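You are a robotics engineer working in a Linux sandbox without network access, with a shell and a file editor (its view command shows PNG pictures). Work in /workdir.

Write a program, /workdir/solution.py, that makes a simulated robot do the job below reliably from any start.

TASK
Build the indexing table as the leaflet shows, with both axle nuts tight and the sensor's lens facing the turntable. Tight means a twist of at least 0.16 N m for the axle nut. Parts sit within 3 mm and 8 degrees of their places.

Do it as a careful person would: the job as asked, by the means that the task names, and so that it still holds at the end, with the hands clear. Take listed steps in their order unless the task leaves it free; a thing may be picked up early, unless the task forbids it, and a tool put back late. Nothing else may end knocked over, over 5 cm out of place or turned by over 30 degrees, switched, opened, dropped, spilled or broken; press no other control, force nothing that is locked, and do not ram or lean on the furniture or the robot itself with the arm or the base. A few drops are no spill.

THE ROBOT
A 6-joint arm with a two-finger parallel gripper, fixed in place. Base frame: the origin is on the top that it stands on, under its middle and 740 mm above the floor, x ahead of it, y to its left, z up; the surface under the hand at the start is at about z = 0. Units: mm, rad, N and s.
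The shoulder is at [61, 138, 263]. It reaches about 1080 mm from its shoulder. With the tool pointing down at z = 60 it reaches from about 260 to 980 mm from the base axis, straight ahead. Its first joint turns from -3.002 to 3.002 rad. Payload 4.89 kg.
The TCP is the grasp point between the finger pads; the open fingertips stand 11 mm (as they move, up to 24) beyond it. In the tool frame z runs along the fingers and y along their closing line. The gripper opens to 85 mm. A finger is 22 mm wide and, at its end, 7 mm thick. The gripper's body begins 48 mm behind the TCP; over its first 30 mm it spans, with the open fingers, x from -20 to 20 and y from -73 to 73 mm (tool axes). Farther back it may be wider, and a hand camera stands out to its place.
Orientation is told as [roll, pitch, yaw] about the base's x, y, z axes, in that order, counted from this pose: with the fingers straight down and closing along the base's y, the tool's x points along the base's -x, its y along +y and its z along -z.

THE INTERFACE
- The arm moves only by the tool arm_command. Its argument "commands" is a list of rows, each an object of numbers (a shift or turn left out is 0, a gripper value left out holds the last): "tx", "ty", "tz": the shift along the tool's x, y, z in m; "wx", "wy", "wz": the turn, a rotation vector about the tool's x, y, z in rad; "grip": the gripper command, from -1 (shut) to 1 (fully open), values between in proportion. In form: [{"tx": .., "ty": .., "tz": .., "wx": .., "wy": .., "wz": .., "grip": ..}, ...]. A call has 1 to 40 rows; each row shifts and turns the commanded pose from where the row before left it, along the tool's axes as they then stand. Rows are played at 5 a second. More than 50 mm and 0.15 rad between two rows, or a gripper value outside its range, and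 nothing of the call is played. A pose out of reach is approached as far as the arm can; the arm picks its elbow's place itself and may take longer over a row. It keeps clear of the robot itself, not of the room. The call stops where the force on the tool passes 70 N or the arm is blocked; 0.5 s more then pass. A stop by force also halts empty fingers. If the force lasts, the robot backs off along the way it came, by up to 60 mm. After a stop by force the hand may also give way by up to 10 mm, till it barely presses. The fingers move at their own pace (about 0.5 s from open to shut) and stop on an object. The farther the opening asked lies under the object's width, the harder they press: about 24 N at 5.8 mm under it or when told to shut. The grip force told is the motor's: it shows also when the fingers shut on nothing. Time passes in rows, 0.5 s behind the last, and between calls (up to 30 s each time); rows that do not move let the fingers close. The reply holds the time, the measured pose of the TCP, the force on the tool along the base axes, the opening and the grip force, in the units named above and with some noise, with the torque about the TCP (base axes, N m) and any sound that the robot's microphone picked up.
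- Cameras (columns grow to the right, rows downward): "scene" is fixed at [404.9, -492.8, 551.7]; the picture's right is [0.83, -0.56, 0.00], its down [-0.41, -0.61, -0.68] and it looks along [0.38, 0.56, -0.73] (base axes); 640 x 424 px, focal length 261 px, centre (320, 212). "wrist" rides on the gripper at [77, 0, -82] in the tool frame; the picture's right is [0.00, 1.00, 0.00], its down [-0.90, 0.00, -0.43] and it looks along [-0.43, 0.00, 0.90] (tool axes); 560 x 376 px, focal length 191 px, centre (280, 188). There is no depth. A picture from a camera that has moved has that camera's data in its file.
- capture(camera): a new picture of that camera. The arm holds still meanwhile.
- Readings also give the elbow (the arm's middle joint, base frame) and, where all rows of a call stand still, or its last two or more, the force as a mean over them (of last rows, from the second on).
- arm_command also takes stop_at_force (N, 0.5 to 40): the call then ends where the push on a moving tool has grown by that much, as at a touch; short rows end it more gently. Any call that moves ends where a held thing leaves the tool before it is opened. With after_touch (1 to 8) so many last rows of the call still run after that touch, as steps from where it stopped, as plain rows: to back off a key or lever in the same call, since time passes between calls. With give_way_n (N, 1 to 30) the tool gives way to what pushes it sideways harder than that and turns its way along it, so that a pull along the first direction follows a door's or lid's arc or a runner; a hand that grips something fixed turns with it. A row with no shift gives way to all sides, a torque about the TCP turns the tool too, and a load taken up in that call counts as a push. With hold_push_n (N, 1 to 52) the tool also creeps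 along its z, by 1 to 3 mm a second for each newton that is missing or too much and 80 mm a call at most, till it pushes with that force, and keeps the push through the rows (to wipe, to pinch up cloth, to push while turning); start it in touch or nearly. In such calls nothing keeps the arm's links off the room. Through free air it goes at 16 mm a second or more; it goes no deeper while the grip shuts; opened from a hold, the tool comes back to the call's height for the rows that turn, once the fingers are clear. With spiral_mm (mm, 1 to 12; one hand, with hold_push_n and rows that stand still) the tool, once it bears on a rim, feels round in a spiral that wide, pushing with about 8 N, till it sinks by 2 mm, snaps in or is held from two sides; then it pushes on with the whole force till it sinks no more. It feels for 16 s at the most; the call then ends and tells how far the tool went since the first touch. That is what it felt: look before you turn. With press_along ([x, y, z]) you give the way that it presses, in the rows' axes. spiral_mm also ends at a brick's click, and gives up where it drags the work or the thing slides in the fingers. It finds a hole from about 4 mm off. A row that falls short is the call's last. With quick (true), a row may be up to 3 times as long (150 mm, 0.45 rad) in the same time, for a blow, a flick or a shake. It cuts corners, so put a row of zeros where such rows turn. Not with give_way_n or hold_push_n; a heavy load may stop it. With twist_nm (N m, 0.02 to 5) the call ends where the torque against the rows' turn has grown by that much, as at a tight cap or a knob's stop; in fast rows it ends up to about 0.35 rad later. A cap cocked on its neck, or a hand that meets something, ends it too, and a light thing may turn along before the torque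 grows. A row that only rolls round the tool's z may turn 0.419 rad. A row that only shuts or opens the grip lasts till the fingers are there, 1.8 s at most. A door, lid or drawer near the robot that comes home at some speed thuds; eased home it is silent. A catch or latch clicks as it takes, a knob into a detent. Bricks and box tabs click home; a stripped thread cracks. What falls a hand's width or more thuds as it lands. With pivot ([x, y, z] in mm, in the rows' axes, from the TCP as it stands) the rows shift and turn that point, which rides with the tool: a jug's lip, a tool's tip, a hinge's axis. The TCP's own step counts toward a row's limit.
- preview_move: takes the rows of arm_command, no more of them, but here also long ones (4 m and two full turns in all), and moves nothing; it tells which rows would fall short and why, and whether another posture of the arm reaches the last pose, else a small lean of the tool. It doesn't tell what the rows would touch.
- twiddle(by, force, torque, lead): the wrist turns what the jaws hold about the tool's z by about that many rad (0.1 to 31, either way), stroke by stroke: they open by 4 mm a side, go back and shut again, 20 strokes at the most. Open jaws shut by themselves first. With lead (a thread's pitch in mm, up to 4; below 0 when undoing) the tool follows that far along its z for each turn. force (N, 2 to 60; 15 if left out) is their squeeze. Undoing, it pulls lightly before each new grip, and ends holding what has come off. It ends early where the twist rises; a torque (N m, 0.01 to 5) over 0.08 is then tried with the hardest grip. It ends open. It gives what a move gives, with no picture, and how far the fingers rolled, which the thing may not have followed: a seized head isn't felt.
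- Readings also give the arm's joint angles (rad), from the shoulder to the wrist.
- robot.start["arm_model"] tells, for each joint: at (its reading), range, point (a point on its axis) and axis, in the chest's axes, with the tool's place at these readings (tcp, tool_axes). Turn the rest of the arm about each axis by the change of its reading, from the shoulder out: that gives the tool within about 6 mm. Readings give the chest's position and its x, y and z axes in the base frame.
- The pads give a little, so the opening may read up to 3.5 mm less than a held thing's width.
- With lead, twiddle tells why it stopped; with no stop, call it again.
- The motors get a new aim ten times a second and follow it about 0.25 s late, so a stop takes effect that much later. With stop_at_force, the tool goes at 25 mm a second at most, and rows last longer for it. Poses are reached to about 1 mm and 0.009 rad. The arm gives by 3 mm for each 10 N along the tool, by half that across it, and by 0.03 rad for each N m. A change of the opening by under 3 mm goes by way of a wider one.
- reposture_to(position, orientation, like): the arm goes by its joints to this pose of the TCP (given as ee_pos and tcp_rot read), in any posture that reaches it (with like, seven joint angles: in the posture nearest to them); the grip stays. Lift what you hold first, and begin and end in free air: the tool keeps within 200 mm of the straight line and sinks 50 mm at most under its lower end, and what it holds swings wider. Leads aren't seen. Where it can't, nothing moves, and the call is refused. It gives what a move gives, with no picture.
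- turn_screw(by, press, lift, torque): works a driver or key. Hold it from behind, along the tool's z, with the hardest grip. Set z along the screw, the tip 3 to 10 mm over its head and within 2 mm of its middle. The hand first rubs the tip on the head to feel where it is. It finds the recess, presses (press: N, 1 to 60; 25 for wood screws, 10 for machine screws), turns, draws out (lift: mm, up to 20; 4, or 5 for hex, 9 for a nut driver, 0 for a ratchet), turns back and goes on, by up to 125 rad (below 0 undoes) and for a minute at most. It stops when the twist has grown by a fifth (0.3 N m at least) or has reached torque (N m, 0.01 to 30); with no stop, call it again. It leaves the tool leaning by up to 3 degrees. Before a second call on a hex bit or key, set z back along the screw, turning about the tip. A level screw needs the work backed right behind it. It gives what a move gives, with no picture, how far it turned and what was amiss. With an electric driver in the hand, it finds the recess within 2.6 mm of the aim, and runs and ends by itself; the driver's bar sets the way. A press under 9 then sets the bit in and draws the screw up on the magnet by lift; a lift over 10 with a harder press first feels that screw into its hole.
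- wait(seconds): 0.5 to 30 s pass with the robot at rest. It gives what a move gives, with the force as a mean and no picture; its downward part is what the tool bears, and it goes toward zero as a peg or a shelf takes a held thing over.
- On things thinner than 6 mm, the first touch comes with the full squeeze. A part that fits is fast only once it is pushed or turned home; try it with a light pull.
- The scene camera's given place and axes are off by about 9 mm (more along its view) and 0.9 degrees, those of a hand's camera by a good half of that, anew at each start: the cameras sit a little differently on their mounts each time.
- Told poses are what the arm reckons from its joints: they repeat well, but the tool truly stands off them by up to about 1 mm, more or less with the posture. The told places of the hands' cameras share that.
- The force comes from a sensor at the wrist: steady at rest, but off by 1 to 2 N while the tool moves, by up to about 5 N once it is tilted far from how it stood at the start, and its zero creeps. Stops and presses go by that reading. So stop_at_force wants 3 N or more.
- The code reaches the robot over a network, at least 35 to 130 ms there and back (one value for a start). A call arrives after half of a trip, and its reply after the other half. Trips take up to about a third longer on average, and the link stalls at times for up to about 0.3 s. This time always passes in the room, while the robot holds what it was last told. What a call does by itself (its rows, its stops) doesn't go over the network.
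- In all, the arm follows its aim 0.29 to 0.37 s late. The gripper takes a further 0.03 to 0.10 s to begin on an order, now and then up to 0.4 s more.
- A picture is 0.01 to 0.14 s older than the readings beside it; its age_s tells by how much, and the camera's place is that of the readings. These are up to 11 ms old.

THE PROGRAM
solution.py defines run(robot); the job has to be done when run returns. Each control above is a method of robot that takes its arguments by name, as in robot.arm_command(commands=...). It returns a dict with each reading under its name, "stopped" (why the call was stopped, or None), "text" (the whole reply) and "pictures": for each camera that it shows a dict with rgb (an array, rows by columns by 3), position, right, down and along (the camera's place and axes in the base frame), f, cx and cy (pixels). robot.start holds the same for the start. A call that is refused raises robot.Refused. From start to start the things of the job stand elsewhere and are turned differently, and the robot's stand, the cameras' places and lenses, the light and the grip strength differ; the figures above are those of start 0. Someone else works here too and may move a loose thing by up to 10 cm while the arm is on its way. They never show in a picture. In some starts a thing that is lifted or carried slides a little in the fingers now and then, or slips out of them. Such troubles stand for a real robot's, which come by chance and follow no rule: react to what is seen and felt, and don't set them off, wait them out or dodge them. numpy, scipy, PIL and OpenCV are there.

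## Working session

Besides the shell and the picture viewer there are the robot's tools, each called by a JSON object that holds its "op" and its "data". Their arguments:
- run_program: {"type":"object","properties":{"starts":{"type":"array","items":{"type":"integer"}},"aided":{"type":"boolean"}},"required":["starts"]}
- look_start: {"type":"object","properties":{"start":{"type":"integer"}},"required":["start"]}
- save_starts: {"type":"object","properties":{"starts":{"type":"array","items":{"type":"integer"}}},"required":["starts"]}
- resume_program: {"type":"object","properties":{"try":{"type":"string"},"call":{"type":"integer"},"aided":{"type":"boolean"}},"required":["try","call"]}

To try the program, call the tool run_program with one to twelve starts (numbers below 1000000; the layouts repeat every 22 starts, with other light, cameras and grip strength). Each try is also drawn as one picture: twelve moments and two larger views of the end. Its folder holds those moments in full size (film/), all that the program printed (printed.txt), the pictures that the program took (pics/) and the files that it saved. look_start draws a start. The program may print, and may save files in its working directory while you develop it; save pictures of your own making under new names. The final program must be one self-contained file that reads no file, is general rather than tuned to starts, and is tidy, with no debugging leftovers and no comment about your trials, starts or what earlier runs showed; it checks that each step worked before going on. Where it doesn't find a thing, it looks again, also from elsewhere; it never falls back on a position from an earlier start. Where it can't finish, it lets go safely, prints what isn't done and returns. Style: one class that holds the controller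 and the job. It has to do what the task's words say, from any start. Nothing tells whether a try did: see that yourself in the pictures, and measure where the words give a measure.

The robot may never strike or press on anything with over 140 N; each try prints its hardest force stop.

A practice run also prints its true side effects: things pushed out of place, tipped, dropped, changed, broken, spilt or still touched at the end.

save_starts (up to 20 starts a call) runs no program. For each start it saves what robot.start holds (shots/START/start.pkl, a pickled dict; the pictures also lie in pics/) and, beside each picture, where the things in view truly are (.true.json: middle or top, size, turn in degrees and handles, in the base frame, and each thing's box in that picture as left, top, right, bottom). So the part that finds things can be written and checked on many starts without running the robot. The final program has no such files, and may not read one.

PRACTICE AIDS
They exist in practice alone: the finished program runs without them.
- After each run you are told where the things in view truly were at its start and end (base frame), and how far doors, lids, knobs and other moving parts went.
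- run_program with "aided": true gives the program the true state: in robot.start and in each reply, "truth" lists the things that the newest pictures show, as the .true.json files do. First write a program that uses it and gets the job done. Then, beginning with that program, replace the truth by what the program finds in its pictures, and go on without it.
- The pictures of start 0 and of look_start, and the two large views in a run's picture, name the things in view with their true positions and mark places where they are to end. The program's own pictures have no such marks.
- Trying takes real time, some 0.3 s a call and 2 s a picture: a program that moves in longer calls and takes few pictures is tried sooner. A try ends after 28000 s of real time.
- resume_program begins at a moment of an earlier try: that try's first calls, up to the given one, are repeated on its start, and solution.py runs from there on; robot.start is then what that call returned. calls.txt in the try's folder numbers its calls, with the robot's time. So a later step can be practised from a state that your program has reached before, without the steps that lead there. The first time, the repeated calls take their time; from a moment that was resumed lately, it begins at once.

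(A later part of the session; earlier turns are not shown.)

```bash
cd /workdir && ls && wc -l src/*.py dev/* && cat src/a_head.py src/b_shapes.py
```

```text
dev
pics
runs
shots
solution.py
src
start0
tmp
   13 src/a_head.py
  109 src/b_shapes.py
  423 src/c_vision.py
  111 src/d_planning.py
  484 src/e_job.py
   32 dev/ba.py
   30 dev/common.py
   75 dev/dims.py
   18 dev/heldeval.py
   37 dev/lib0.py
   45 dev/lib1.py
    2 dev/mk.sh
   83 dev/mock.py
    4 dev/mocks.sh
   11 dev/mont.py
   27 dev/rect.py
    3 dev/show.sh
    8 dev/slides.sh
    2 dev/sum.sh
   65 dev/wrap.py
   24 dev/x_drop.py
 1606 total
"""Builds the Geneva indexing table of the leaflet.

Every part is modelled as a stack of prisms.  The edges of these models are
fitted to the wrist camera's pictures: to calibrate the camera's mount, to find
the parts, to see how they lie in the fingers and to check that they are home.
Units are mm, rad and N, in the robot's base frame.
"""
from types import SimpleNamespace as Record

import cv2
import numpy as np
from scipy.spatial.transform import Rotation


# ---------------------------------------------------------------- part models
# A footprint is a function (x, y) -> signed distance, negative inside.

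def disc(radius, cx=0.0, cy=0.0):
    return lambda x, y: np.hypot(x - cx, y - cy) - radius


def box(half_x, half_y, cx=0.0, cy=0.0):
    return lambda x, y: np.maximum(abs(x - cx) - half_x, abs(y - cy) - half_y)


def cut(body, hole):
    return lambda x, y: np.maximum(body(x, y), -hole(x, y))


def fourfold(shape):
    return lambda x, y: shape(np.maximum(abs(x), abs(y)), np.minimum(abs(x), abs(y)))


def slot(x, y):
    return np.maximum(abs(x - y) / 2 ** 0.5 - 3.7, 25.0 - (x + y) / 2 ** 0.5)


def crank(x, y):
    return np.maximum(abs(y) - 20.0 + 0.15 * x, abs(x - 47.0) - 28.0)


def lobes(x, y):
    phase = abs(np.arctan2(y, x) * 8 / np.pi % 1 - 0.5)
    return np.hypot(x, y) - 19.3 - 3.4 * phase


def arrow(x, y):
    head = np.maximum(-x, (abs(y) + 0.8 * (x - 8.0)) / 1.28)
    return np.minimum(head, box(4.5, 2.2, -2.5)(x, y))


def outward(shape, xy):
    x, y = xy.T
    slope = np.c_[shape(x + 0.01, y) - shape(x - 0.01, y), shape(x, y + 0.01) - shape(x, y - 0.01)]
    return slope / (np.linalg.norm(slope, axis=1, keepdims=True) + 1e-12)


def prism(shape, low, high, bevel=0.0, weight=1.0):
    """An upright solid, with points and outward normals along its outline."""
    cell = 0.25
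    xs, ys = np.arange(-135, 135, cell), np.arange(-80, 80, cell)
    inside = (shape(*np.meshgrid(xs, ys)) < 0).astype(np.uint8)
    points = []
    for loop in cv2.findContours(inside, cv2.RETR_LIST, cv2.CHAIN_APPROX_NONE)[0]:
        count = int(5 * (len(loop) * cell) ** 0.5)
        pixels = loop[np.linspace(0, len(loop), count, endpoint=False).astype(int), 0]
        points.append(np.c_[xs[pixels[:, 0]], ys[pixels[:, 1]]])
    xy = np.vstack(points)
    for _ in range(3):
        xy = xy - outward(shape, xy) * shape(*xy.T)[:, None]
    normal = outward(shape, xy)
    along = 0.8 * normal[:, ::-1] * [-1, 1]
    smooth = np.maximum(abs(shape(*(xy + along).T)), abs(shape(*(xy - along).T))) < 0.13
    return Record(shape=shape, low=low, high=high, bevel=bevel, weight=weight,
                  xy=xy[smooth], normal=normal[smooth])


MODELS = {
    "base": [prism(box(130, 70), 0, 12, 1.5), prism(box(43.15, 7.15, -75, -58), 12.4, 12.4),
             prism(box(10, 10, -112), 12, 62, 1.1), prism(box(6, 6, -112), 62, 78, 1.2),
             prism(disc(5, -10), 12, 77, 0.5, 0), prism(disc(4, -10), 77, 89, 0.9, 0.3),
             prism(disc(5, 90), 12, 71, 0.5, 0), prism(disc(4, 90), 71, 83, 0.9, 0.3)],
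    "long spacer": [prism(cut(disc(10.9), disc(5.3)), 0, 17)],
    "short spacer": [prism(cut(disc(10.9), disc(5.3)), 0, 10)],
    "drive wheel": [prism(cut(disc(56), disc(73, 100)), 0, 16), prism(crank, 0, 6, 0, 0.5),
                    prism(disc(16), 16, 34, 1.0, 0.2), prism(box(10, 10), 34, 47, 1.5, 0.3),
                    prism(disc(5.1), 47, 47), prism(disc(3.3, 70.7), 6, 17, 0, 0)],
    "star wheel": [prism(fourfold(cut(cut(disc(71), disc(56.6, 100)), slot)), 0, 8),
                   prism(disc(19), 8, 27, 1.0, 0.2), prism(box(11, 11), 27, 46, 1.5, 0.3),
                   prism(disc(5.1), 46, 46)],
    "hand wheel": [prism(cut(lobes, box(10.2, 10.2)), 0, 14)],
    "turntable": [prism(cut(disc(75), disc(19)), 0, 6), prism(cut(disc(21), box(11.2, 11.2)), 0, 20),
                  prism(fourfold(disc(4, 50)), 6, 13, 0.8, 0.3)],
    "nut": [prism(disc(14.2), 0, 14, 0.9), prism(disc(4.2), 14, 14)],
    "nest": [prism(cut(disc(23.55), disc(20.55)), 0, 16), prism(disc(22), 0, 7, 0, 0),
             prism(disc(4.1), 7, 7, 0, 0.6)],
    "sensor": [prism(box(12, 12), 14, 28, 1.0), prism(box(12, 12), 0, 14, 0, 0), prism(arrow, 28.4, 28.4),
               prism(box(2, 6, 14), 14, 26, 0, 0)],
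}


def traits(count, colour, inner, outer, period, width=0.0, grip_low=0.0):
    """How a part is told (its colour at the inner radius, bare mat at the outer one), after
    what turn it looks the same (0: round), and how wide and how far down it is gripped."""
    return Record(count=count, colour=colour, inner=inner, outer=outer, period=period,
                  width=width, grip_low=grip_low)


FULL, QUARTER = 2 * np.pi, np.pi / 2
PARTS = {
    "base": traits(1, "slate", 58, 158, FULL),
    "long spacer": traits(1, "yellow", 8, 19, 0, 22, 8.5),
    "short spacer": traits(1, "red", 8, 19, 0, 22, 3.0),
    "drive wheel": traits(1, "orange", 50, 66, FULL, 32, 19.0),
    "star wheel": traits(1, "grey", 38, 77, QUARTER, 38, 11.0),
    "hand wheel": traits(1, "blue", 17, 28, QUARTER, 42, 2.5),
    "turntable": traits(1, "grey", 69, 82, QUARTER, 42, 8.0),
    "nut": traits(2, "grey", 10, 22, 0, 28.5, 3.0),
    "nest": traits(4, "grey", 20, 31, 0, 48, 3.0),
    "sensor": traits(1, "yellow", 10, 24, FULL, 24, 12.0),
}
```

```bash
cd /workdir && cat src/c_vision.py
```

```text
# ------------------------------------------------------------------- geometry

def wrap(angle, period=2 * np.pi):
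    return (angle + period / 2) % period - period / 2


def turn_z(angle):
    c, s = np.cos(angle), np.sin(angle)
    return np.array([[c, -s, 0.0], [s, c, 0.0], [0.0, 0.0, 1.0]])


def frame(position, axes):
    pose = np.eye(4)
    pose[:3, :3], pose[:3, 3] = axes, position
    return pose


def placed(x, y, z, yaw=0.0):
    return frame([x, y, z], turn_z(yaw))


def yaw_of(pose):
    return np.arctan2(pose[1, 0], pose[0, 0])


def motion_about(pivot, step):
    """The rigid motion that turns by step[3:] about the pivot and shifts by step[:3]."""
    axes = Rotation.from_rotvec(step[3:]).as_matrix()
    return frame(pivot + step[:3] - axes @ pivot, axes)


def moved(thing, motion):
    return Record(kind=thing.kind, pose=motion @ thing.pose)


def gap(pose, other):
    return np.hypot(*(pose[:2, 3] - other[:2, 3]))


def apply(pose, points):
    return points @ pose[:3, :3].T + pose[:3, 3]


def unapply(pose, points):
    return (points - pose[:3, 3]) @ pose[:3, :3]


# --------------------------------------------------------------------- vision

FAINT = 2.5  # the gradient below which an edge is lost in the grain


def tip_reach(opening):
    """How far the fingertips stand beyond the TCP."""
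    return np.sqrt(57.0 ** 2 - (opening / 2 - 5.0) ** 2) - 32.7


def make_view(picture, tool, opening):
    """Prepares a picture: its colour gradient, its tint and the told camera pose."""
    rgb = picture["rgb"].astype(np.float32)
    lifted = 80 * (rgb / 110) ** 1.4
    grey = lifted.mean(axis=2, keepdims=True)
    vivid = cv2.GaussianBlur(grey + 2.5 * (lifted - grey), (0, 0), 0.65)
    logs = np.log(cv2.GaussianBlur(rgb, (0, 0), 0.9) + 6)
    axes = Rotation.from_matrix(np.c_[picture["right"], picture["down"], picture["along"]])
    told = frame(picture["position"], axes.as_matrix())
    return Record(told=told, camera=told, tool=tool, opening=opening, f=picture["f"],
                  centre=np.array([picture["cx"], picture["cy"]]) - 0.5,
                  gradient=[cv2.Scharr(vivid, -1, *order) / 32 for order in ((1, 0), (0, 1))],
                  tint=logs[..., [1, 1]] - logs[..., [0, 2]], lit=rgb[..., 1] > 60,
                  clear=np.ones(rgb.shape[:2], np.uint8))


def mount_view(view, mount, margin=2):
    """Corrects a wrist view for the camera's mount and masks the gripper out of it."""
    view.camera = view.told @ mount
    half, tip = view.opening / 2, tip_reach(view.opening)
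    finger = [(half, tip), (half + 7, tip), (half + 15, tip - 20), (half + 17, tip - 38), (half, tip - 38)]
    knuckle = [(half + 3, tip - 37), (half + 31, tip - 44), (half + 31, -75), (7, -75)]
    palm = [(0, -48), (30, -48), (30, -75), (0, -75)]
    view.clear[:] = 1
    for profile, depth in ((finger, 11), (knuckle, 19), (palm, 20)):
        for side in (1, -1):
            corners = np.array([(x, side * y, z) for y, z in profile for x in (-depth, depth)])
            pixels = project(view, apply(view.tool, corners)).round().astype(np.int32)
            cv2.fillConvexPoly(view.clear, cv2.convexHull(pixels), 0)
    view.clear = cv2.erode(view.clear, np.ones((2 * margin + 1,) * 2), borderValue=0)
    return view


def project(view, points):
    q = unapply(view.camera, points)
    return q[..., :2] / np.maximum(q[..., 2:], 1.0) * view.f + view.centre


def sample(image, pixels, order=cv2.INTER_LINEAR):
    """The image's values at a two-dimensional array of pixel places; 0 outside."""
    pixels = np.clip(pixels, -9, 9999).astype(np.float32)
    return cv2.remap(image, pixels[..., 0], pixels[..., 1], order)


def height_of(kind):
    return max(solid.high for solid in MODELS[kind])


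def hidden(points, eye, thing):
    """Which of the points the thing hides from the eye."""
    points, eye = unapply(thing.pose, points), unapply(thing.pose, eye)
    covered = np.zeros(len(points), bool)
    rise = np.clip((height_of(thing.kind) - points[:, 2]) / np.maximum(eye[2] - points[:, 2], 1.0), 0, 1)
    run = rise[:, None] * (eye[:2] - points[:, :2]) / 2
    apart = np.hypot(*(points[:, :2] + run).T) - np.hypot(*run.T)
    if not ((rise > 0) & (apart < PARTS[thing.kind].outer + 14)).any():
        return covered
    for solid in MODELS[thing.kind]:
        under = np.flatnonzero((points[:, 2] < solid.high - solid.bevel - 0.1) & ~covered)
        if solid.high == solid.low or not len(under):
            continue
        p = points[under]
        steps = 4 + int((solid.high - solid.low) / 3)
        z = np.linspace(np.maximum(solid.low, p[:, 2] + 0.1), solid.high - solid.bevel, steps)
        share = (z - p[:, 2]) / np.maximum(eye[2] - p[:, 2], 1.0)
        xy = p[:, :2] + share[..., None] * (eye[:2] - p[:, :2])
        margin = np.minimum(0.08 * (z - p[:, 2]) - 0.05, 1.0)
        covered[under] = (solid.shape(xy[..., 0], xy[..., 1]) < margin).any(axis=0)
    return covered


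def visible_edges(view, thing, others=()):
    """Points, tangents and weights of the edges of a thing that the view can see."""
    eye = unapply(thing.pose, view.camera[:3, 3])
    rows = []
    for solid in MODELS[thing.kind]:
        if not solid.weight:
            continue
        slope = ((eye[:2] - solid.xy) * solid.normal).sum(axis=1) / max(eye[2] - solid.high, 1.0)
        tangent = np.c_[-solid.normal[:, 1], solid.normal[:, 0], np.zeros(len(slope))]
        near_trust = 0.1 if solid.bevel else 0.6 if solid.high > solid.low else 1.0
        ones = np.ones(len(slope))
        rows.append(np.c_[solid.xy - solid.bevel * solid.normal, solid.high * ones, tangent,
                          solid.weight * np.where(slope > -0.1, near_trust, 1.0)])
        foot = np.c_[solid.xy, solid.low * ones, tangent, 0.1 * solid.weight * ones]
        rows.append(foot[slope * (solid.high - solid.low) > 1.5])
    rows = np.vstack(rows)
    points = apply(thing.pose, rows[:, :3])
    keep = sample(view.clear, project(view, points)[None], cv2.INTER_NEAREST)[0] > 0
    for blocker in [thing] + [other for other in others if other is not thing]:
        if keep.any():
            keep[keep] = ~hidden(points[keep], view.camera[:3, 3], blocker)
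    return Record(points=points[keep], tangents=rows[keep, 3:6] @ thing.pose[:3, :3].T,
                  weights=rows[keep, 6])


def image_normals(view, points, tangents):
    pixels = project(view, points)
    along = project(view, points + 0.1 * tangents) - pixels
    along /= np.linalg.norm(along, axis=-1, keepdims=True) + 1e-9
    return pixels, along[..., ::-1] * [1, -1]


def match_edges(view, edges, spread):
    """For each edge point: its normal, the distance to the picture's edge and that edge's strength."""
    pixels, normals = image_normals(view, edges.points, edges.tangents)
    steps = np.arange(-2.5 * spread - 0.5, 2.5 * spread + 0.6, 0.25)
    line = pixels[:, None] + steps[:, None] * normals[:, None]
    gx, gy = (sample(g, line, cv2.INTER_CUBIC) for g in view.gradient)
    nx, ny = normals[:, :1, None], normals[:, 1:, None]
    strength = np.linalg.norm(gx * nx + gy * ny, axis=2)
    askew = np.linalg.norm(gx * ny - gy * nx, axis=2)[:, 1:-1]
    left, mid, right = strength[:, :-2], strength[:, 1:-1], strength[:, 2:]
    peaks = (mid >= left) & (mid > right) & (askew < 0.6 * mid)
    merit = peaks * np.sqrt(mid) * np.exp(-0.5 * (steps[1:-1] / spread) ** 2)
    best = np.arange(len(pixels)), merit.argmax(axis=1)
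    bend = np.minimum(left[best] - 2 * mid[best] + right[best], -1e-6)
    shift = np.clip(0.5 * (left[best] - right[best]) / bend, -0.5, 0.5)
    return normals, steps[1:-1][best[1]] + 0.25 * shift, mid[best] * peaks[best]


def edge_equations(view, thing, others, pivot, spread):
    """Linear equations that pull a thing's edges onto the picture's.

    Their unknowns are the thing's shift and turn (base axes, about the
    pivot), then the camera's shift and turn (its own axes).
    """
    edges = visible_edges(view, thing, others)
    if len(edges.points) < 5:
        return None
    normals, miss, strength = match_edges(view, edges, spread)
    q = unapply(view.camera, edges.points)
    pull = np.c_[normals, -(normals * q[:, :2]).sum(axis=1) / q[:, 2]] * view.f / q[:, 2:]
    pull_base = pull @ view.camera[:3, :3].T
    slopes = np.c_[pull_base, np.cross(edges.points - pivot, pull_base),
                   -pull, np.cross(pull, q)]
    clarity = strength ** 2 / (strength ** 2 + FAINT ** 2)
    weights = edges.weights * clarity / (1 + (miss / (0.4 * spread)) ** 2)
    agreement = edges.weights * (strength > FAINT) * (abs(miss) < 0.7)
    return Record(slopes=slopes, miss=miss, weights=weights, seen=edges.weights.sum(), agreed=agreement.sum())


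def fit(views, group, others, slack, start=None, about=None, spreads=(2.0, 1.3, 0.9, 0.8, 0.8)):
    """The rigid motion that lays a group of things onto the pictures, and how well it does.

    slack tells how far each of the six coordinates may well be off, in the frame `about`.
    """
    result = Record(motion=np.eye(4) if start is None else start, quality=0.0, seen=0.0)
    about = result.motion @ (group[0].pose if about is None else about)
    to_base = np.kron(np.eye(2), about[:3, :3])
    stiffness = 1 / np.maximum(slack, 1e-6) ** 2
    total = np.zeros(6)
    for spread in spreads:
        things = [moved(thing, result.motion) for thing in group]
        found = [edge_equations(view, thing, things + list(others), about[:3, 3], spread)
                 for view in views for thing in things]
        found = [each for each in found if each]
        if not found:
            break
        slopes = np.vstack([each.slopes[:, :6] for each in found]) @ to_base
        weighted = slopes.T * np.concatenate([each.weights for each in found])
        miss = np.concatenate([each.miss for each in found])
        step = np.linalg.solve(weighted @ slopes + np.diag(stiffness), weighted @ miss - stiffness * total)
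        total += step
        result.motion = motion_about(about[:3, 3], to_base @ step) @ result.motion
        result.seen = sum(each.seen for each in found)
        result.quality = sum(each.agreed for each in found) / (result.seen + 3)
    result.pose = result.motion @ group[0].pose
    return result


def search(views, group, others, reach, step, turns=(0.0,)):
    """The level motions, out of a grid, that lay the group on the strongest edges; best first."""
    line = np.arange(-reach, reach + step / 2, step)
    shifts = np.array([(x, y, 0.0) for x in line for y in line])
    pivot = group[0].pose[:3, 3]
    ranking = []
    for turn in turns:
        things = [moved(thing, motion_about(pivot, np.r_[np.zeros(5), turn])) for thing in group]
        score, seen = np.zeros(len(shifts)), 3.0
        for view in views:
            for thing in things:
                edges = visible_edges(view, thing, things + list(others))
                if len(edges.points) < 5:
                    continue
                normals = image_normals(view, edges.points, edges.tangents)[1].astype(np.float32)
                pixels = project(view, edges.points + shifts[:, None])
                gx, gy = (sample(g, pixels) for g in view.gradient)
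                across = np.linalg.norm(gx * normals[:, :1] + gy * normals[:, 1:], axis=2)
                askew = np.linalg.norm(gx * normals[:, 1:] - gy * normals[:, :1], axis=2)
                merit = np.sqrt(np.clip(across - askew, 0, 40)) * sample(view.clear, pixels, cv2.INTER_NEAREST)
                score += merit @ edges.weights
                seen += edges.weights.sum()
        ranking.append((score.max() / seen, np.r_[shifts[score.argmax()], 0, 0, turn]))
    return [motion_about(pivot, step) for _, step in sorted(ranking, key=lambda entry: -entry[0])]


def locate(views, thing, others, reach=6.0, step=1.2, swing=0.15, z_slack=0.0):
    """Finds an upright thing within a reach and a swing of where it is thought to be."""
    part = PARTS[thing.kind]
    turn_step = min(3 * step / part.outer, 0.15)
    count = round(min(swing, part.period / 2) / turn_step)
    starts = search(views, [thing], others, reach, step, turn_step * np.arange(-count, count + 1))
    slack = (9, 9, z_slack, 0, 0, 1 if part.period else 0)
    return max((fit(views, [thing], others, slack, start) for start in starts[:3]), key=lambda f: f.quality)


def locate_held(view, thing):
    """Finds a part in the fingers: it may have slid down, and a wheel may have swung about their closing line."""
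    part = PARTS[thing.kind]
    pads = placed(*apply(thing.pose, np.array([0, 0, part.grip_low + 5])), yaw_of(view.tool))
    wheel = part.outer > 50
    slack = ((1, 1, 3, 0.005, 0.1) if wheel else (0.2, 1, 3, 0, 0.002)) + (0.1 if part.period else 0,)
    starts = [motion_about(pads[:3, 3], np.r_[0, 0, -slide, swing * pads[:3, 1]])
              for slide in np.arange(0, 14, 1.5) for swing in (np.arange(-5, 6) * 0.08 if wheel else [0])]
    return max((fit([view], [thing], [], slack, start, pads) for start in starts),
               key=lambda f: f.quality - 0.01 * np.linalg.norm(f.pose[:3, 3] - thing.pose[:3, 3]))


def calibrate(views, things, mount, spreads):
    """Fits the camera's mount together with the poses of things that stand on one level, which it updates."""
    for spread in spreads:
        normal = np.diag(np.r_[[0.01] * 3, [3000.0] * 3, 0.1, [0.01, 0.01, 10.0] * len(things)])
        pull = np.zeros(len(normal))
        for view in views:
            mount_view(view, mount)
            for index, thing in enumerate(things):
                found = gap(thing.pose, view.camera) < 260 and edge_equations(
                    view, thing, things, thing.pose[:3, 3], spread)
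                if found:
                    slots = np.r_[0:7, 7 + 3 * index:10 + 3 * index]
                    slopes = found.slopes[:, np.r_[6:12, 2, 0, 1, 5]]
                    normal[np.ix_(slots, slots)] += slopes.T * found.weights @ slopes
                    pull[slots] += slopes.T * found.weights @ found.miss
        step = np.linalg.solve(normal, pull)
        mount = mount @ motion_about(np.zeros(3), step[:6])
        for thing, (x, y, yaw) in zip(things, step[7:].reshape(-1, 3)):
            thing.pose = motion_about(thing.pose[:3, 3], np.r_[x, y, step[6], 0, 0, yaw]) @ thing.pose
    for view in views:
        mount_view(view, mount)
    return mount


def colour_masks(view):
    """Sorts the pixels by colour, taking the green mat as the measure of the colour cast."""
    red, blue = view.tint[..., 0], view.tint[..., 1]
    mat = np.array([0.16, 0.13])
    greenish = view.tint[view.lit & (view.clear > 0) & (red > 0.06) & (blue > 0.03)]
    for window in (0.12, 0.06, 0.04):
        near = greenish[np.linalg.norm(greenish - mat, axis=1) < window]
        if len(near) > 500:
            mat = np.median(near, axis=0)
    is_mat = np.hypot(red - mat[0], blue - mat[1]) < 0.085
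    red, blue = mat[0] - 0.17 - red, mat[1] - 0.08 - blue
    return {"mat": is_mat,
            "slate": np.hypot(red + 0.04, blue - 0.085) < 0.065,
            "grey": (np.hypot(red, blue) < 0.13) & (blue - red < 0.09) & ~is_mat,
            "red": (red > 0.22) & (blue > -0.4 * red),
            "orange": (red > 0.3) & (blue < -0.4 * red) & (blue > -2.8 * red),
            "yellow": (red > -0.05) & (blue < -0.22) & (blue < -1.8 * red),
            "blue": (blue > 0.18) & (red < -0.1)}


def bench_map(views, middle, half, cell=2.0):
    """A plan of the bench: for each colour, its share in each cell, by the steepest views."""
    line = np.arange(-half, half, cell)
    points = np.dstack([*np.meshgrid(middle[0] + line, middle[1] + line), np.full((len(line),) * 2, 10.0)])
    shares, total = {}, 1e-9
    for view in views:
        ray = points - view.camera[:3, 3]
        length = np.linalg.norm(ray, axis=2)
        pixels = project(view, points)
        weight = (ray[..., 2] / length) ** 6 * (300 / length) ** 2 * sample(view.clear, pixels, cv2.INTER_NEAREST)
        total = total + weight
        for colour, mask in colour_masks(view).items():
            shares[colour] = shares.get(colour, 0) + weight * sample(mask.astype(np.float32), pixels)
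    return Record(corner=points[0, 0, :2], cell=cell, seen=total > 1e-4,
                  shares={colour: (share / total).astype(np.float32) for colour, share in shares.items()})


def ring_mean(plan, colour, radius):
    line = np.arange(-int(radius / plan.cell) - 2, int(radius / plan.cell) + 3) * plan.cell
    ring = (abs(np.hypot(line, line[:, None]) - radius) <= plan.cell).astype(np.float32)
    return cv2.filter2D(plan.shares[colour], -1, ring / ring.sum(), borderType=cv2.BORDER_CONSTANT)


def likely_spots(plan, kind):
    """Places where a patch of the part's colour and size lies on the mat."""
    part = PARTS[kind]
    score = ring_mean(plan, part.colour, part.inner)
    score *= ring_mean(plan, "mat", part.outer) - ring_mean(plan, "mat", part.inner)
    for _ in range(part.count + 3):
        _, best, _, where = cv2.minMaxLoc(score)
        if best < 0.15:
            return
        yield plan.corner + plan.cell * np.array(where), best
        cv2.circle(score, where, int(part.outer / plan.cell), 0, -1)


def best_views(views, pose, count=2):
    """The views that show a place best: unhidden, near and from above."""
    def merit(view):
        around = pose[:3, 3] + [[0, 0, 10], [20, 0, 10], [-20, 0, 10], [0, 20, 10], [0, -20, 10]]
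        ray = view.camera[:3, 3] - pose[:3, 3]
        clear = sample(view.clear, project(view, around)[None], cv2.INTER_NEAREST).mean()
        return clear ** 4 * ray[2] / (ray @ ray)
    return sorted(views, key=merit, reverse=True)[:count]


def detect(views, plan, kinds, known, table_z):
    """The upright parts of these kinds that lie free on the mat, apart from the known things."""
    finds = []
    for kind in kinds:
        for spot, score in likely_spots(plan, kind):
            thing = Record(kind=kind, pose=placed(*spot, table_z))
            if any(gap(thing.pose, other.pose) < PARTS[other.kind].inner + 8 for other in known):
                continue
            reach = 4 + PARTS[kind].outer / 9
            result = locate(best_views(views, thing.pose), thing, known, reach, reach / 5, FULL)
            if result.quality > 0.4:
                finds.append((result.quality + 0.3 * score, Record(kind=kind, pose=result.pose)))
    taken = []
    for _, thing in sorted(finds, key=lambda find: -find[0]):
        room = sum(other.kind == thing.kind for other in known + taken) < PARTS[thing.kind].count
        if room and all(gap(thing.pose, other.pose) > PARTS[thing.kind].inner + PARTS[other.kind].inner
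                        for other in taken):
            taken.append(thing)
    return taken


def read_plan(plan, layer, points):
    return sample(layer, (points[..., :2] - plan.corner) / plan.cell)


def rough_base(plan):
    """The base as the slate patch shows it; it may still be the wrong way round."""
    for spot, _ in likely_spots(plan, "base"):
        cells = plan.corner + plan.cell * np.argwhere(plan.shares["slate"] > 0.5)[:, ::-1]
        for _ in range(3):
            patch = cells[np.linalg.norm(cells - spot, axis=1) < 150]
            spot = patch.mean(axis=0)
        length = np.linalg.eigh(np.cov(patch.T))[1][:, 1]
        return Record(kind="base", pose=placed(*spot, 0, np.arctan2(length[1], length[0])))
    return None


def rough_mount(views, base):
    """A first guess of the camera's shift on its mount, from where the base seems to be in each view."""
    def sighting(view, turn):
        guesses = (Record(kind="base", pose=base.pose @ placed(0, 0, z, turn)) for z in (-9, 0, 9))
        return max((locate([view], guess, [], 27, 2.25, z_slack=20) for guess in guesses), key=lambda f: f.quality)

    sightings = max(([sighting(view, turn) for view in views] for turn in (0, np.pi)),
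                    key=lambda results: sum(result.quality for result in results))
    good = [(view, result.pose) for view, result in zip(views, sightings) if result.quality > 0.5]
    if len(good) < 4:
        return None
    rows = np.vstack([np.c_[np.eye(3)[:, :2], -view.told[:3, :3]] for view, _ in good])
    seems = np.concatenate([pose[:3, 3] for _, pose in good])
    trust = np.ones(len(seems))
    for _ in range(8):
        solution = np.linalg.lstsq(rows * trust[:, None], seems * trust, rcond=None)[0]
        trust = 1 / np.hypot(1, (rows @ solution - seems) / 2)
    base.pose = placed(*solution[:2], 0, yaw_of(sum(pose for _, pose in good)))
    return placed(*solution[2:])
```

```bash
cd /workdir && cat src/d_planning.py
```

```text
# -------------------------------------------------------- reach and clearance

DOWN = np.diag([-1.0, 1.0, -1.0])
SHOULDER = np.array([60.0, 0.0, 263.0])  # on the first joint's axis
UPPER_ARM, FOREARM, SIDE_OFFSET, WRIST_LINK, HAND = 425.0, 392.0, 134.0, 100.0, 242.0
ROBOT_STAND = [Record(shape=box(151, 130), low=67, high=101), Record(shape=disc(112), low=0, high=260)]


def tool_pose(position, yaw, lean=0.0, roll=0.0):
    return frame(position, Rotation.from_euler("xyz", [roll, lean, yaw]).as_matrix() @ DOWN)


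def raised(pose, height):
    return placed(0, 0, height) @ pose


def polar(point):
    """Bearing and distance from the first joint."""
    x, y = point[:2] - SHOULDER[:2]
    return np.arctan2(y, x), np.hypot(x, y)


def from_polar(bearing, distance, height):
    return np.r_[SHOULDER[:2] + distance * turn_z(bearing)[:2, 0], height]


def posture(pose):
    """How the arm stands at a tool pose: its heading, its last joint's roll, and whether it gets there."""
    wrist = pose[:3, 3] - HAND * pose[:3, 2]
    bearing, distance = polar(wrist)
    heading = bearing - np.arcsin(min(SIDE_OFFSET / distance, 1.0))
    ahead, left, _ = turn_z(heading).T
    link = np.cross(pose[:3, 2], left)
    link /= np.linalg.norm(link)
    joint = wrist - WRIST_LINK * link - SHOULDER
    span = np.hypot(joint @ ahead, joint[2])
    fold = np.arccos(np.clip((UPPER_ARM ** 2 + span ** 2 - FOREARM ** 2) / (2 * UPPER_ARM * span), -1, 1))
    upper_lean = np.arctan2(joint @ ahead, joint[2]) - fold
    return Record(heading=heading, roll=np.arctan2(link @ pose[:3, 1], -link @ pose[:3, 0]),
                  reached=distance > 300 and span < 803 and upper_lean > -0.15)


def reachable(pose):
    arm = posture(pose)
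    return arm.reached and abs(arm.roll) < 2.75


def coordinates(pose):
    """Bearing, distance, height, yaw, lean and roll; the yaw is unwound like the last joint."""
    roll, lean, yaw = Rotation.from_matrix(pose[:3, :3] @ DOWN).as_euler("xyz")
    heading = posture(pose).heading
    return np.r_[polar(pose[:3, 3]), pose[2, 3], heading + wrap(yaw - heading), lean, roll]


def within_reach(values):
    """The pose with these coordinates, shifted out or in as far as the arm needs."""
    bearing, distance, height, *angles = values
    for shift in np.arange(0, 300, 4) * (1 if distance < 600 else -1):
        pose = tool_pose(from_polar(bearing, distance + shift, height), *angles)
        if posture(pose).reached:
            return pose
    raise RuntimeError("a pose is out of reach")


def sweep(start, end):
    """Poses on the way between two sets of coordinates, round the robot's body."""
    change = end - start
    length = np.linalg.norm(change[:3] * [max(start[1], end[1]), 1, 1])
    count = int(np.ceil(max(length / 42, np.linalg.norm(change[3:]) / 0.14)))
    return [within_reach(start + change * (index + 1) / count) for index in range(count)]


def grasp_pose(kind, pose, yaw, lean):
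    """The tool pose that grips a part with the fingers' lowest corner just past its axis."""
    part, side = PARTS[kind], 1 if lean >= 0 else -1
    past = side * max(11 - 18 * abs(lean), 4.5)
    corner = pose[:3, 3] + turn_z(yaw) @ [past, 0, part.grip_low]
    return tool_pose(corner, yaw, lean) @ placed(side * 11, 0, -tip_reach(part.width))


def hand_balls(opening):
    """The gripper and its camera as balls: x, y, z in the tool frame and radius."""
    half, tip = opening / 2, tip_reach(opening)
    limb = [(8, half + 3.5, tip - 3.5, 3.5), (7, half + 8, tip - 18, 7), (7, half + 10, tip - 34, 8),
            (11, half + 21, tip - 50, 10), (11, half + 21, tip - 75, 10)]
    balls = [(across * x, side * y, z, radius) for x, y, z, radius in limb
             for across in (-1, 0, 1) for side in (-1, 1)]
    balls += [(0, 0, z, 45) for z in range(-110, -280, -40)]
    return np.array(balls + [(80, 0, -92, 32), (45, 0, -110, 25)])


def distance_to(points, solids):
    return np.min([np.maximum(solid.shape(points[..., 0], points[..., 1]),
                              np.maximum(solid.low - points[..., 2], points[..., 2] - solid.high))
                   for solid in solids], axis=0)


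def clearance(points, things):
    """How far the points are from the things and from the robot's stand."""
    apart = [distance_to(unapply(thing.pose, points), MODELS[thing.kind]) for thing in things]
    return np.min(apart + [distance_to(points, ROBOT_STAND)], axis=0)


def mat_room(plan):
    """For each cell of the plan, how far inside the mat's border it lies (negative outside)."""
    mat = cv2.morphologyEx((plan.shares["mat"] > 0.5).astype(np.uint8), cv2.MORPH_OPEN, np.ones((7, 7)))
    outline = max(cv2.findContours(mat, cv2.RETR_EXTERNAL, cv2.CHAIN_APPROX_SIMPLE)[0], key=cv2.contourArea)
    inside = cv2.drawContours(np.zeros_like(mat), [outline], -1, 1, -1)
    return plan.cell * (cv2.distanceTransform(inside, cv2.DIST_L2, 5) - cv2.distanceTransform(1 - inside, cv2.DIST_L2, 5))
```

```bash
cd /workdir && sed -n 1,330p src/e_job.py
```

```text
# -------------------------------------------------------------------- the job

def leaflet_step(kind, onto, seat, peg):
    """A part, what it goes onto, its seat there and the height of the peg over that seat."""
    return Record(kind=kind, onto=onto, seat=seat, peg=peg)


STEPS = [leaflet_step("long spacer", "base", (-10, 0, 12), 77),
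         leaflet_step("short spacer", "base", (90, 0, 12), 71),
         leaflet_step("drive wheel", "base", (90, 0, 22), 61),
         leaflet_step("star wheel", "base", (-10, 0, 29), 60),
         leaflet_step("hand wheel", "drive wheel", (0, 0, 34), 27),
         leaflet_step("turntable", "star wheel", (0, 0, 27), 33),
         leaflet_step("nut", "base", (-10, 0, 77), 12),
         leaflet_step("nut", "base", (90, 0, 71), 12),
         leaflet_step("nest", "turntable", (50, 0, 6), 7),
         leaflet_step("nest", "turntable", (0, 50, 6), 7),
         leaflet_step("nest", "turntable", (0, -50, 6), 7),
         leaflet_step("nest", "turntable", (-50, 0, 6), 7),
         leaflet_step("sensor", "base", (-112, 0, 62), 16)]
CRUISE = 150.0      # the TCP's height on the way
SURE = 0.5          # the share of a model's edges that a picture has to bear out
TOUCH = 7.0         # the force that ends a guarded move
THREAD_START = 7.0  # how far over its seat a nut rests before it is turned
THREAD_LEAD = 1.25
TIGHT = 0.16        # N m
SEATED = 2.3        # how far over its seat a part may seem to be
STILL = {"tz": 0.0}


class TableBuilder:
    """The arm's controller and the job.  A RuntimeError tells that a step has to be tried again."""

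    def __init__(self, robot):
        self.robot = robot
        self.mount = self.carried = None
        self.loose, self.built = [], []
        self.aim = np.eye(4)
        self.note(robot.start)
        first = make_view(robot.start["pictures"]["wrist"], self.tool, self.opening)
        self.camera_to_tool = np.linalg.inv(first.told) @ self.tool
        self.bearing = self.bench_bearing()

    # ---- moving

    def note(self, reply):
        self.tool = tool_pose(reply["ee_pos"], *reply["tcp_rot"][::-1])
        self.opening = reply["grip_width"]
        if reply["stopped"] or np.linalg.norm(self.tool[:3, 3] - self.aim[:3, 3]) > 3:
            self.aim = self.tool
        if self.carried and not self.holds(self.carried.kind):
            lost, self.carried = self.carried, None
            raise RuntimeError(f"the {lost.kind} has slipped out of the fingers")
        return reply

    def rows(self, path, step=45.0):
        """The rows that lead the aim along a path, which it takes as done."""
        rows = []
        for pose in path:
            shift = unapply(self.aim, pose[:3, 3])
            turn = Rotation.from_matrix(self.aim[:3, :3].T @ pose[:3, :3]).as_rotvec()
            count = 1 + int(max(np.linalg.norm(shift) / step, np.linalg.norm(turn) / 0.148))
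            for index in range(count):
                own = Rotation.from_rotvec(-turn * index / count).apply(shift) / 1000
                rows.append(dict(zip(("tx", "ty", "tz", "wx", "wy", "wz"), (np.r_[own, turn] / count).tolist())))
            self.aim = pose
        return rows

    def play(self, rows, **options):
        """Plays the rows and tells whether they ran to their end."""
        for first in range(0, len(rows), 40):
            reply = self.robot.arm_command(commands=rows[first:first + 40], **options)
            if reply["stopped"]:
                break
        return not self.note(reply)["stopped"]

    def go(self, pose, step=45.0, **options):
        return self.play(self.rows([pose], step) + 2 * [STILL], **options)

    def follow(self, corners):
        """Goes through a list of coordinates, keeping to what the arm reaches."""
        self.aim = self.tool
        corners = [coordinates(self.tool)] + corners
        path = [self.tool] + [pose for leg in zip(corners, corners[1:]) for pose in sweep(*leg)]
        if not self.play(self.rows(path[1:]) + 2 * [STILL]) or np.linalg.norm(self.tool - path[-1]) > 8:
            raise RuntimeError("the arm did not get to its goal")

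    def travel(self, goal, height=CRUISE):
        """Up, across and down to a pose, or to the nearest one in reach."""
        floor = np.where(np.arange(6) == 2, height, -np.inf)
        start, end = coordinates(self.tool), coordinates(goal)
        self.follow([np.maximum(start, floor), np.maximum(end, floor), end])

    def settle(self, pose, point=np.zeros(3)):
        """Brings a point of the tool over where the pose has it, as the joints' friction leaves it off."""
        for _ in range(4):
            miss = (apply(pose, point) - apply(self.tool, point))[:2]
            if np.linalg.norm(miss) < 0.5:
                return
            self.go(placed(*0.8 * miss, 0) @ self.aim)

    def grip(self, opening):
        self.play([{"grip": float(np.clip(opening / 42.5 - 1, -1, 1))}, STILL])

    def holds(self, kind):
        return -4.5 < self.opening - PARTS[kind].width < 3

    # ---- looking

    def look(self):
        view = make_view(self.robot.capture(camera="wrist")["pictures"]["wrist"], self.tool, self.opening)
        view.tool = self.tool = view.told @ self.camera_to_tool
        return mount_view(view, np.eye(4), 22) if self.mount is None else mount_view(view, self.mount)

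    def look_from(self, pose, height=CRUISE):
        self.travel(pose, height)
        return self.look()

    def bench_bearing(self):
        """The direction in which the mat runs out from the robot."""
        pictures = self.robot.start["pictures"]
        views = [make_view(pictures[camera], self.tool, self.opening) for camera in ("scene", "wrist")]
        mount_view(views[1], np.eye(4), 22)
        plan = bench_map(views, SHOULDER, 1000, 10)
        strip = np.array([[(x, y, 0) for x in range(200, 900, 20) for y in range(-150, 151, 30)]])
        bench = plan.shares["mat"] + 0.7 * plan.shares["slate"]
        return max(np.arange(-2.4, 2.8, 0.05),
                   key=lambda bearing: read_plan(plan, bench, apply(placed(*SHOULDER, bearing), strip)).mean())

    def overview(self, yaw=0.0, height=CRUISE):
        """Pictures of the whole bench."""
        poses = [tool_pose(from_polar(self.bearing, distance, 240), self.bearing + yaw, lean)
                 for distance, lean in ((680, 0.3), (860, 0), (500, 0.3), (330, 0.6))]
        self.travel(poses[0], height)
        self.grip(85)
        return [self.look()] + [self.look_from(pose) for pose in poses[1:]]

    def map_of(self, views):
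        return bench_map(views, from_polar(self.bearing, 520, 0), 600)

    def survey(self, attempt):
        """Calibrates the wrist camera on the base and finds the parts."""
        views = self.overview(0.5 * np.sin(2 * attempt), 320)
        base = rough_base(self.map_of(views))
        if base is None:
            raise RuntimeError("the base is not to be seen")
        spot, bearing = base.pose[:2, 3], polar(base.pose[:3, 3])[0]
        stances = ((-2.6, 200, 0), (-1.5, 135, 0.3), (0, 135, 0), (0, 200, 0.4), (1.2, 135, 0), (2.2, 150, 0.3))
        close = [self.look_from(tool_pose([*spot, height], bearing + yaw, lean), 0) for yaw, height, lean in stances]
        mount = rough_mount(close, base)
        if mount is None:
            raise RuntimeError("the base is not clear in the pictures")
        views += close
        mount = calibrate(views, [base], mount, (3, 3, 2, 1.5, 1, 0.8))
        if fit(views, [base], [], np.zeros(6)).quality < 0.65:
            raise RuntimeError("the pictures of the base disagree")
        self.built = [base]
        self.plan = self.map_of(views)
        self.room = mat_room(self.plan)
        self.loose = detect(views, self.plan, self.missing(), self.built, base.pose[2, 3])
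        self.mount = calibrate(views, self.built + self.loose, mount, (1.2, 0.8, 0.8))

    def others(self, *things):
        return [other for other in self.built + self.loose if all(other is not thing for thing in things)]

    def missing(self):
        return [kind for kind, part in PARTS.items() if sum(thing.kind == kind for thing in self.others()) < part.count]

    def update_loose(self, views):
        """Forgets the loose parts that the pictures show to be gone, and looks for the missing ones."""
        def still_there(thing):
            view, = best_views(views, thing.pose, 1)
            found = locate([view], thing, self.others(thing), 3, 1.5, 0)
            in_sight = found.seen > 30 and gap(view.camera, thing.pose) < view.camera[2, 3]
            return found.quality > 0.4 or not in_sight

        self.loose = list(filter(still_there, self.loose))
        if self.missing():
            self.loose += detect(views, self.map_of(views), self.missing(), self.others(), self.built[0].pose[2, 3])

    def find(self, kind, near):
        """The nearest loose part of a kind; looks over the bench if none is known."""
        for yaw in (0.0, -0.9, 0.7, None):
            found = [thing for thing in self.loose if thing.kind == kind]
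            if found:
                return min(found, key=lambda thing: gap(thing.pose, near))
            if yaw is not None:
                self.update_loose(self.overview(yaw))
        raise RuntimeError(f"the {kind} is not to be seen")

    def part_built(self, kind):
        return next(thing for thing in self.built if thing.kind == kind)

    def seat_of(self, step):
        return self.part_built(step.onto).pose @ placed(*step.seat)

    def see_built(self, views, others):
        """Updates where the assembly stands and how its wheels are turned."""
        start = search(views, self.built, others, 3, 1)[0]
        found = fit(views, self.built, others, (9, 9, 0.1, 0, 0, 0.01), start)
        if found.quality < 0.4:
            raise RuntimeError("the assembly is not where it was")
        for thing in self.built:
            thing.pose = found.motion @ thing.pose
        for wheel in self.built:
            if wheel.kind in ("drive wheel", "star wheel", "hand wheel", "turntable"):
                group = [wheel] + [thing for thing in self.built if (wheel.kind, thing.kind) == ("turntable", "nest")]
                found = fit(views, group, self.others(*group) + others, (0.5, 0.5, 0, 0, 0, 0.02),
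                            spreads=(3, 2, 1.3, 0.9, 0.8))
                if found.quality > SURE and found.seen > 25:
                    motion = motion_about(wheel.pose[:3, 3], np.r_[np.zeros(5), yaw_of(found.motion)])
                    for thing in group:
                        thing.pose = motion @ thing.pose

    def see_on_peg(self, step, seat, rests=0.0):
        """Looks how much too high a part sits on its peg; in doubt, from a second and third side too."""
        over = raised(self.tool, max(135 - self.tool[2, 3], 0))
        slack = (0.3, 0.3, 3, 0, 0, 0.1 if PARTS[step.kind].period else 0)
        thing, views = Record(kind=step.kind, pose=seat), []
        for aside in ([0, -60, 0], [-50, 0, 10], [50, -10, 10]):
            views.append(self.look_from(placed(*turn_z(self.bearing) @ aside) @ over, 135))
            self.see_built(views, [thing])
            thing.pose = frame(self.seat_of(step)[:3, 3], seat[:3, :3])
            found = max((fit(views, [thing], self.built, slack, placed(0, 0, z)) for z in range(0, step.peg + 2, 2)),
                        key=lambda f: f.quality - 0.002 * f.motion[2, 3])
            excess = found.motion[2, 3] - rests
            if found.quality > SURE and excess < 1.5:
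                break
        if found.quality < 0.35:
            raise RuntimeError(f"the {step.kind} is not on its peg")
        thing.pose = found.pose
        return thing, excess

    # ---- planning

    def room_at(self, points, things):
        """How far the points are from the things, the robot's stand and the leaflet, which leans off the mat."""
        leaflet = 0.89 * read_plan(self.plan, self.room, points) + 0.45 * points[..., 2]
        return np.minimum(clearance(points, things), leaflet)

    def merits(self, poses, opening, things):
        """Rates tool poses: the hand should be clear, upright and not wound up."""
        balls = hand_balls(opening)
        points = np.array([apply(pose, balls[:, :3]) for pose in poses])
        room = (self.room_at(points, things) - balls[:, 3]).min(axis=1)
        leans = np.array([np.arccos(min(-pose[2, 2], 1.0)) for pose in poses])
        rolls = np.array([posture(pose).roll for pose in poses])
        return np.minimum(room, 12) + 4 * np.minimum(room, 3) - 14 * leans - 0.4 * rolls ** 2

    def best_placing(self, kind, seat, held, things, period=None):
        """The merit and the turn about the seat of the best way to put a held part there."""
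        turns = np.arange(0, FULL - 0.01, period or PARTS[kind].period or FULL / 24)
        options = [(turn, seat @ placed(0, 0, 0, turn) @ np.linalg.inv(held)) for turn in turns]
        options = [(turn, pose) for turn, pose in options if reachable(pose) and reachable(raised(pose, 50))]
        if not options:
            return -np.inf, 0.0
        turns, poses = zip(*options)
        return max(zip(self.merits(poses, PARTS[kind].width + 10, things), turns))

    def choose_grasp(self, thing, seat):
        """The grasp that suits best both where the part lies and where it is to go."""
        yaws = yaw_of(thing.pose) + np.arange(0, FULL - 0.01, np.pi if thing.kind == "sensor" else FULL / 32)
        poses = [grasp_pose(thing.kind, thing.pose, yaw, lean) for yaw in yaws for lean in np.arange(-6, 15) * 0.06]
        poses = [pose for pose in poses if reachable(pose) and reachable(raised(pose, 30))]
        if not poses:
            raise RuntimeError(f"the {thing.kind} is out of reach")
        merits = self.merits(poses, PARTS[thing.kind].width + 16, self.others(thing))
        return poses[max(np.argsort(-merits)[:25], key=lambda index: merits[index] + self.best_placing(
            thing.kind, seat, np.linalg.inv(poses[index]) @ thing.pose, self.built)[0])]

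    def way_out(self, thing):
        """The lift and the level shift after which a part can rise past the robot's stand."""
        outline = apply(thing.pose, np.vstack([np.c_[solid.xy, np.full(len(solid.xy), z)]
                                               for solid in MODELS[thing.kind] for z in (solid.low, solid.high)]))

        def merit(move):
            path = np.vstack([np.linspace(move * [0, 0, 1], move, 7), np.linspace(move, [*move[:2], 110], 7)])
            room = np.minimum(clearance(outline + path[:, None], self.others()).min(axis=1), 12)
            return (room.min() + room.mean()) / 2 - 0.02 * np.linalg.norm(move)

        straight = np.array([0.0, 0.0, 25.0])
        if distance_to(outline * [1, 1, 0] + [0, 0, 80], ROBOT_STAND).min() > 12:
            return straight
        return max((turn_z(heading) @ [length, 0, lift] for length in (0, 25, 50, 80, 120) for lift in (10, 25, 42)
                    for heading in polar(thing.pose[:3, 3])[0] + np.arange(-3, 4) * 0.45), key=merit)

    def free_spot(self, kind):
        """A bare place on the mat, near the hand and well in reach."""
        spots = np.array([[from_polar(self.bearing + side / distance, distance, 5) for side in range(-260, 261, 20)]
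                          for distance in range(380, 820, 20)])
        room = np.minimum(self.room_at(spots, self.others()) - PARTS[kind].outer, 35)
        merit = room - 0.02 * np.linalg.norm(spots - self.tool[:3, 3], axis=2)
        return placed(*spots.reshape(-1, 3)[merit.argmax(), :2], self.built[0].pose[2, 3])

    # ---- handling

    def pick(self, step):
        """Takes a part for the step in the fingers and lifts it."""
        kind, part, seat = step.kind, PARTS[step.kind], self.seat_of(step)
        thing = self.find(kind, seat)
        grasp = self.choose_grasp(thing, seat)
        self.travel(raised(grasp, max(125 - grasp[2, 3], 55)))
        self.grip(part.width + 16)
        above = self.look()
        found = locate([above], thing, self.others(thing))
        if found.quality < SURE:
            self.loose = [other for other in self.loose if other is not thing]
            self.update_loose([above])
            raise RuntimeError(f"the {kind} is no longer where it was")
        thing.pose, grasp = found.pose, found.motion @ grasp
        self.follow([coordinates(raised(grasp, 45))])
        if not self.go(grasp, 4.5, stop_at_force=TOUCH):
            self.update_loose([above] + self.overview())
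            raise RuntimeError(f"something is in the way of the fingers at the {kind}")
        beside = self.look()
        found = locate([above, beside], thing, self.others(thing), 2, 1, 0, z_slack=part.outer / 70)
        if fit([beside], [thing], self.others(thing), np.zeros(6), found.motion).quality < 0.4:
            raise RuntimeError(f"the {kind} is not between the fingers")
        thing.pose, grasp = found.pose, found.motion @ grasp
        if np.linalg.norm(grasp[:3, 3] - self.tool[:3, 3]) > 1.5:
            self.go(placed(*grasp[:3, 3] - self.tool[:3, 3]) @ self.aim, 2, stop_at_force=TOUCH)
        self.grip(0)
        if not self.holds(kind):
            self.grip(part.width + 16)
            raise RuntimeError(f"the fingers missed the {kind}")
        found = locate([self.look()], thing, self.others(thing), 3, 1, 0)
        self.held = np.linalg.inv(self.tool) @ (found.pose if found.quality > SURE else thing.pose)
        self.carried, self.loose = thing, [other for other in self.loose if other is not thing]
```

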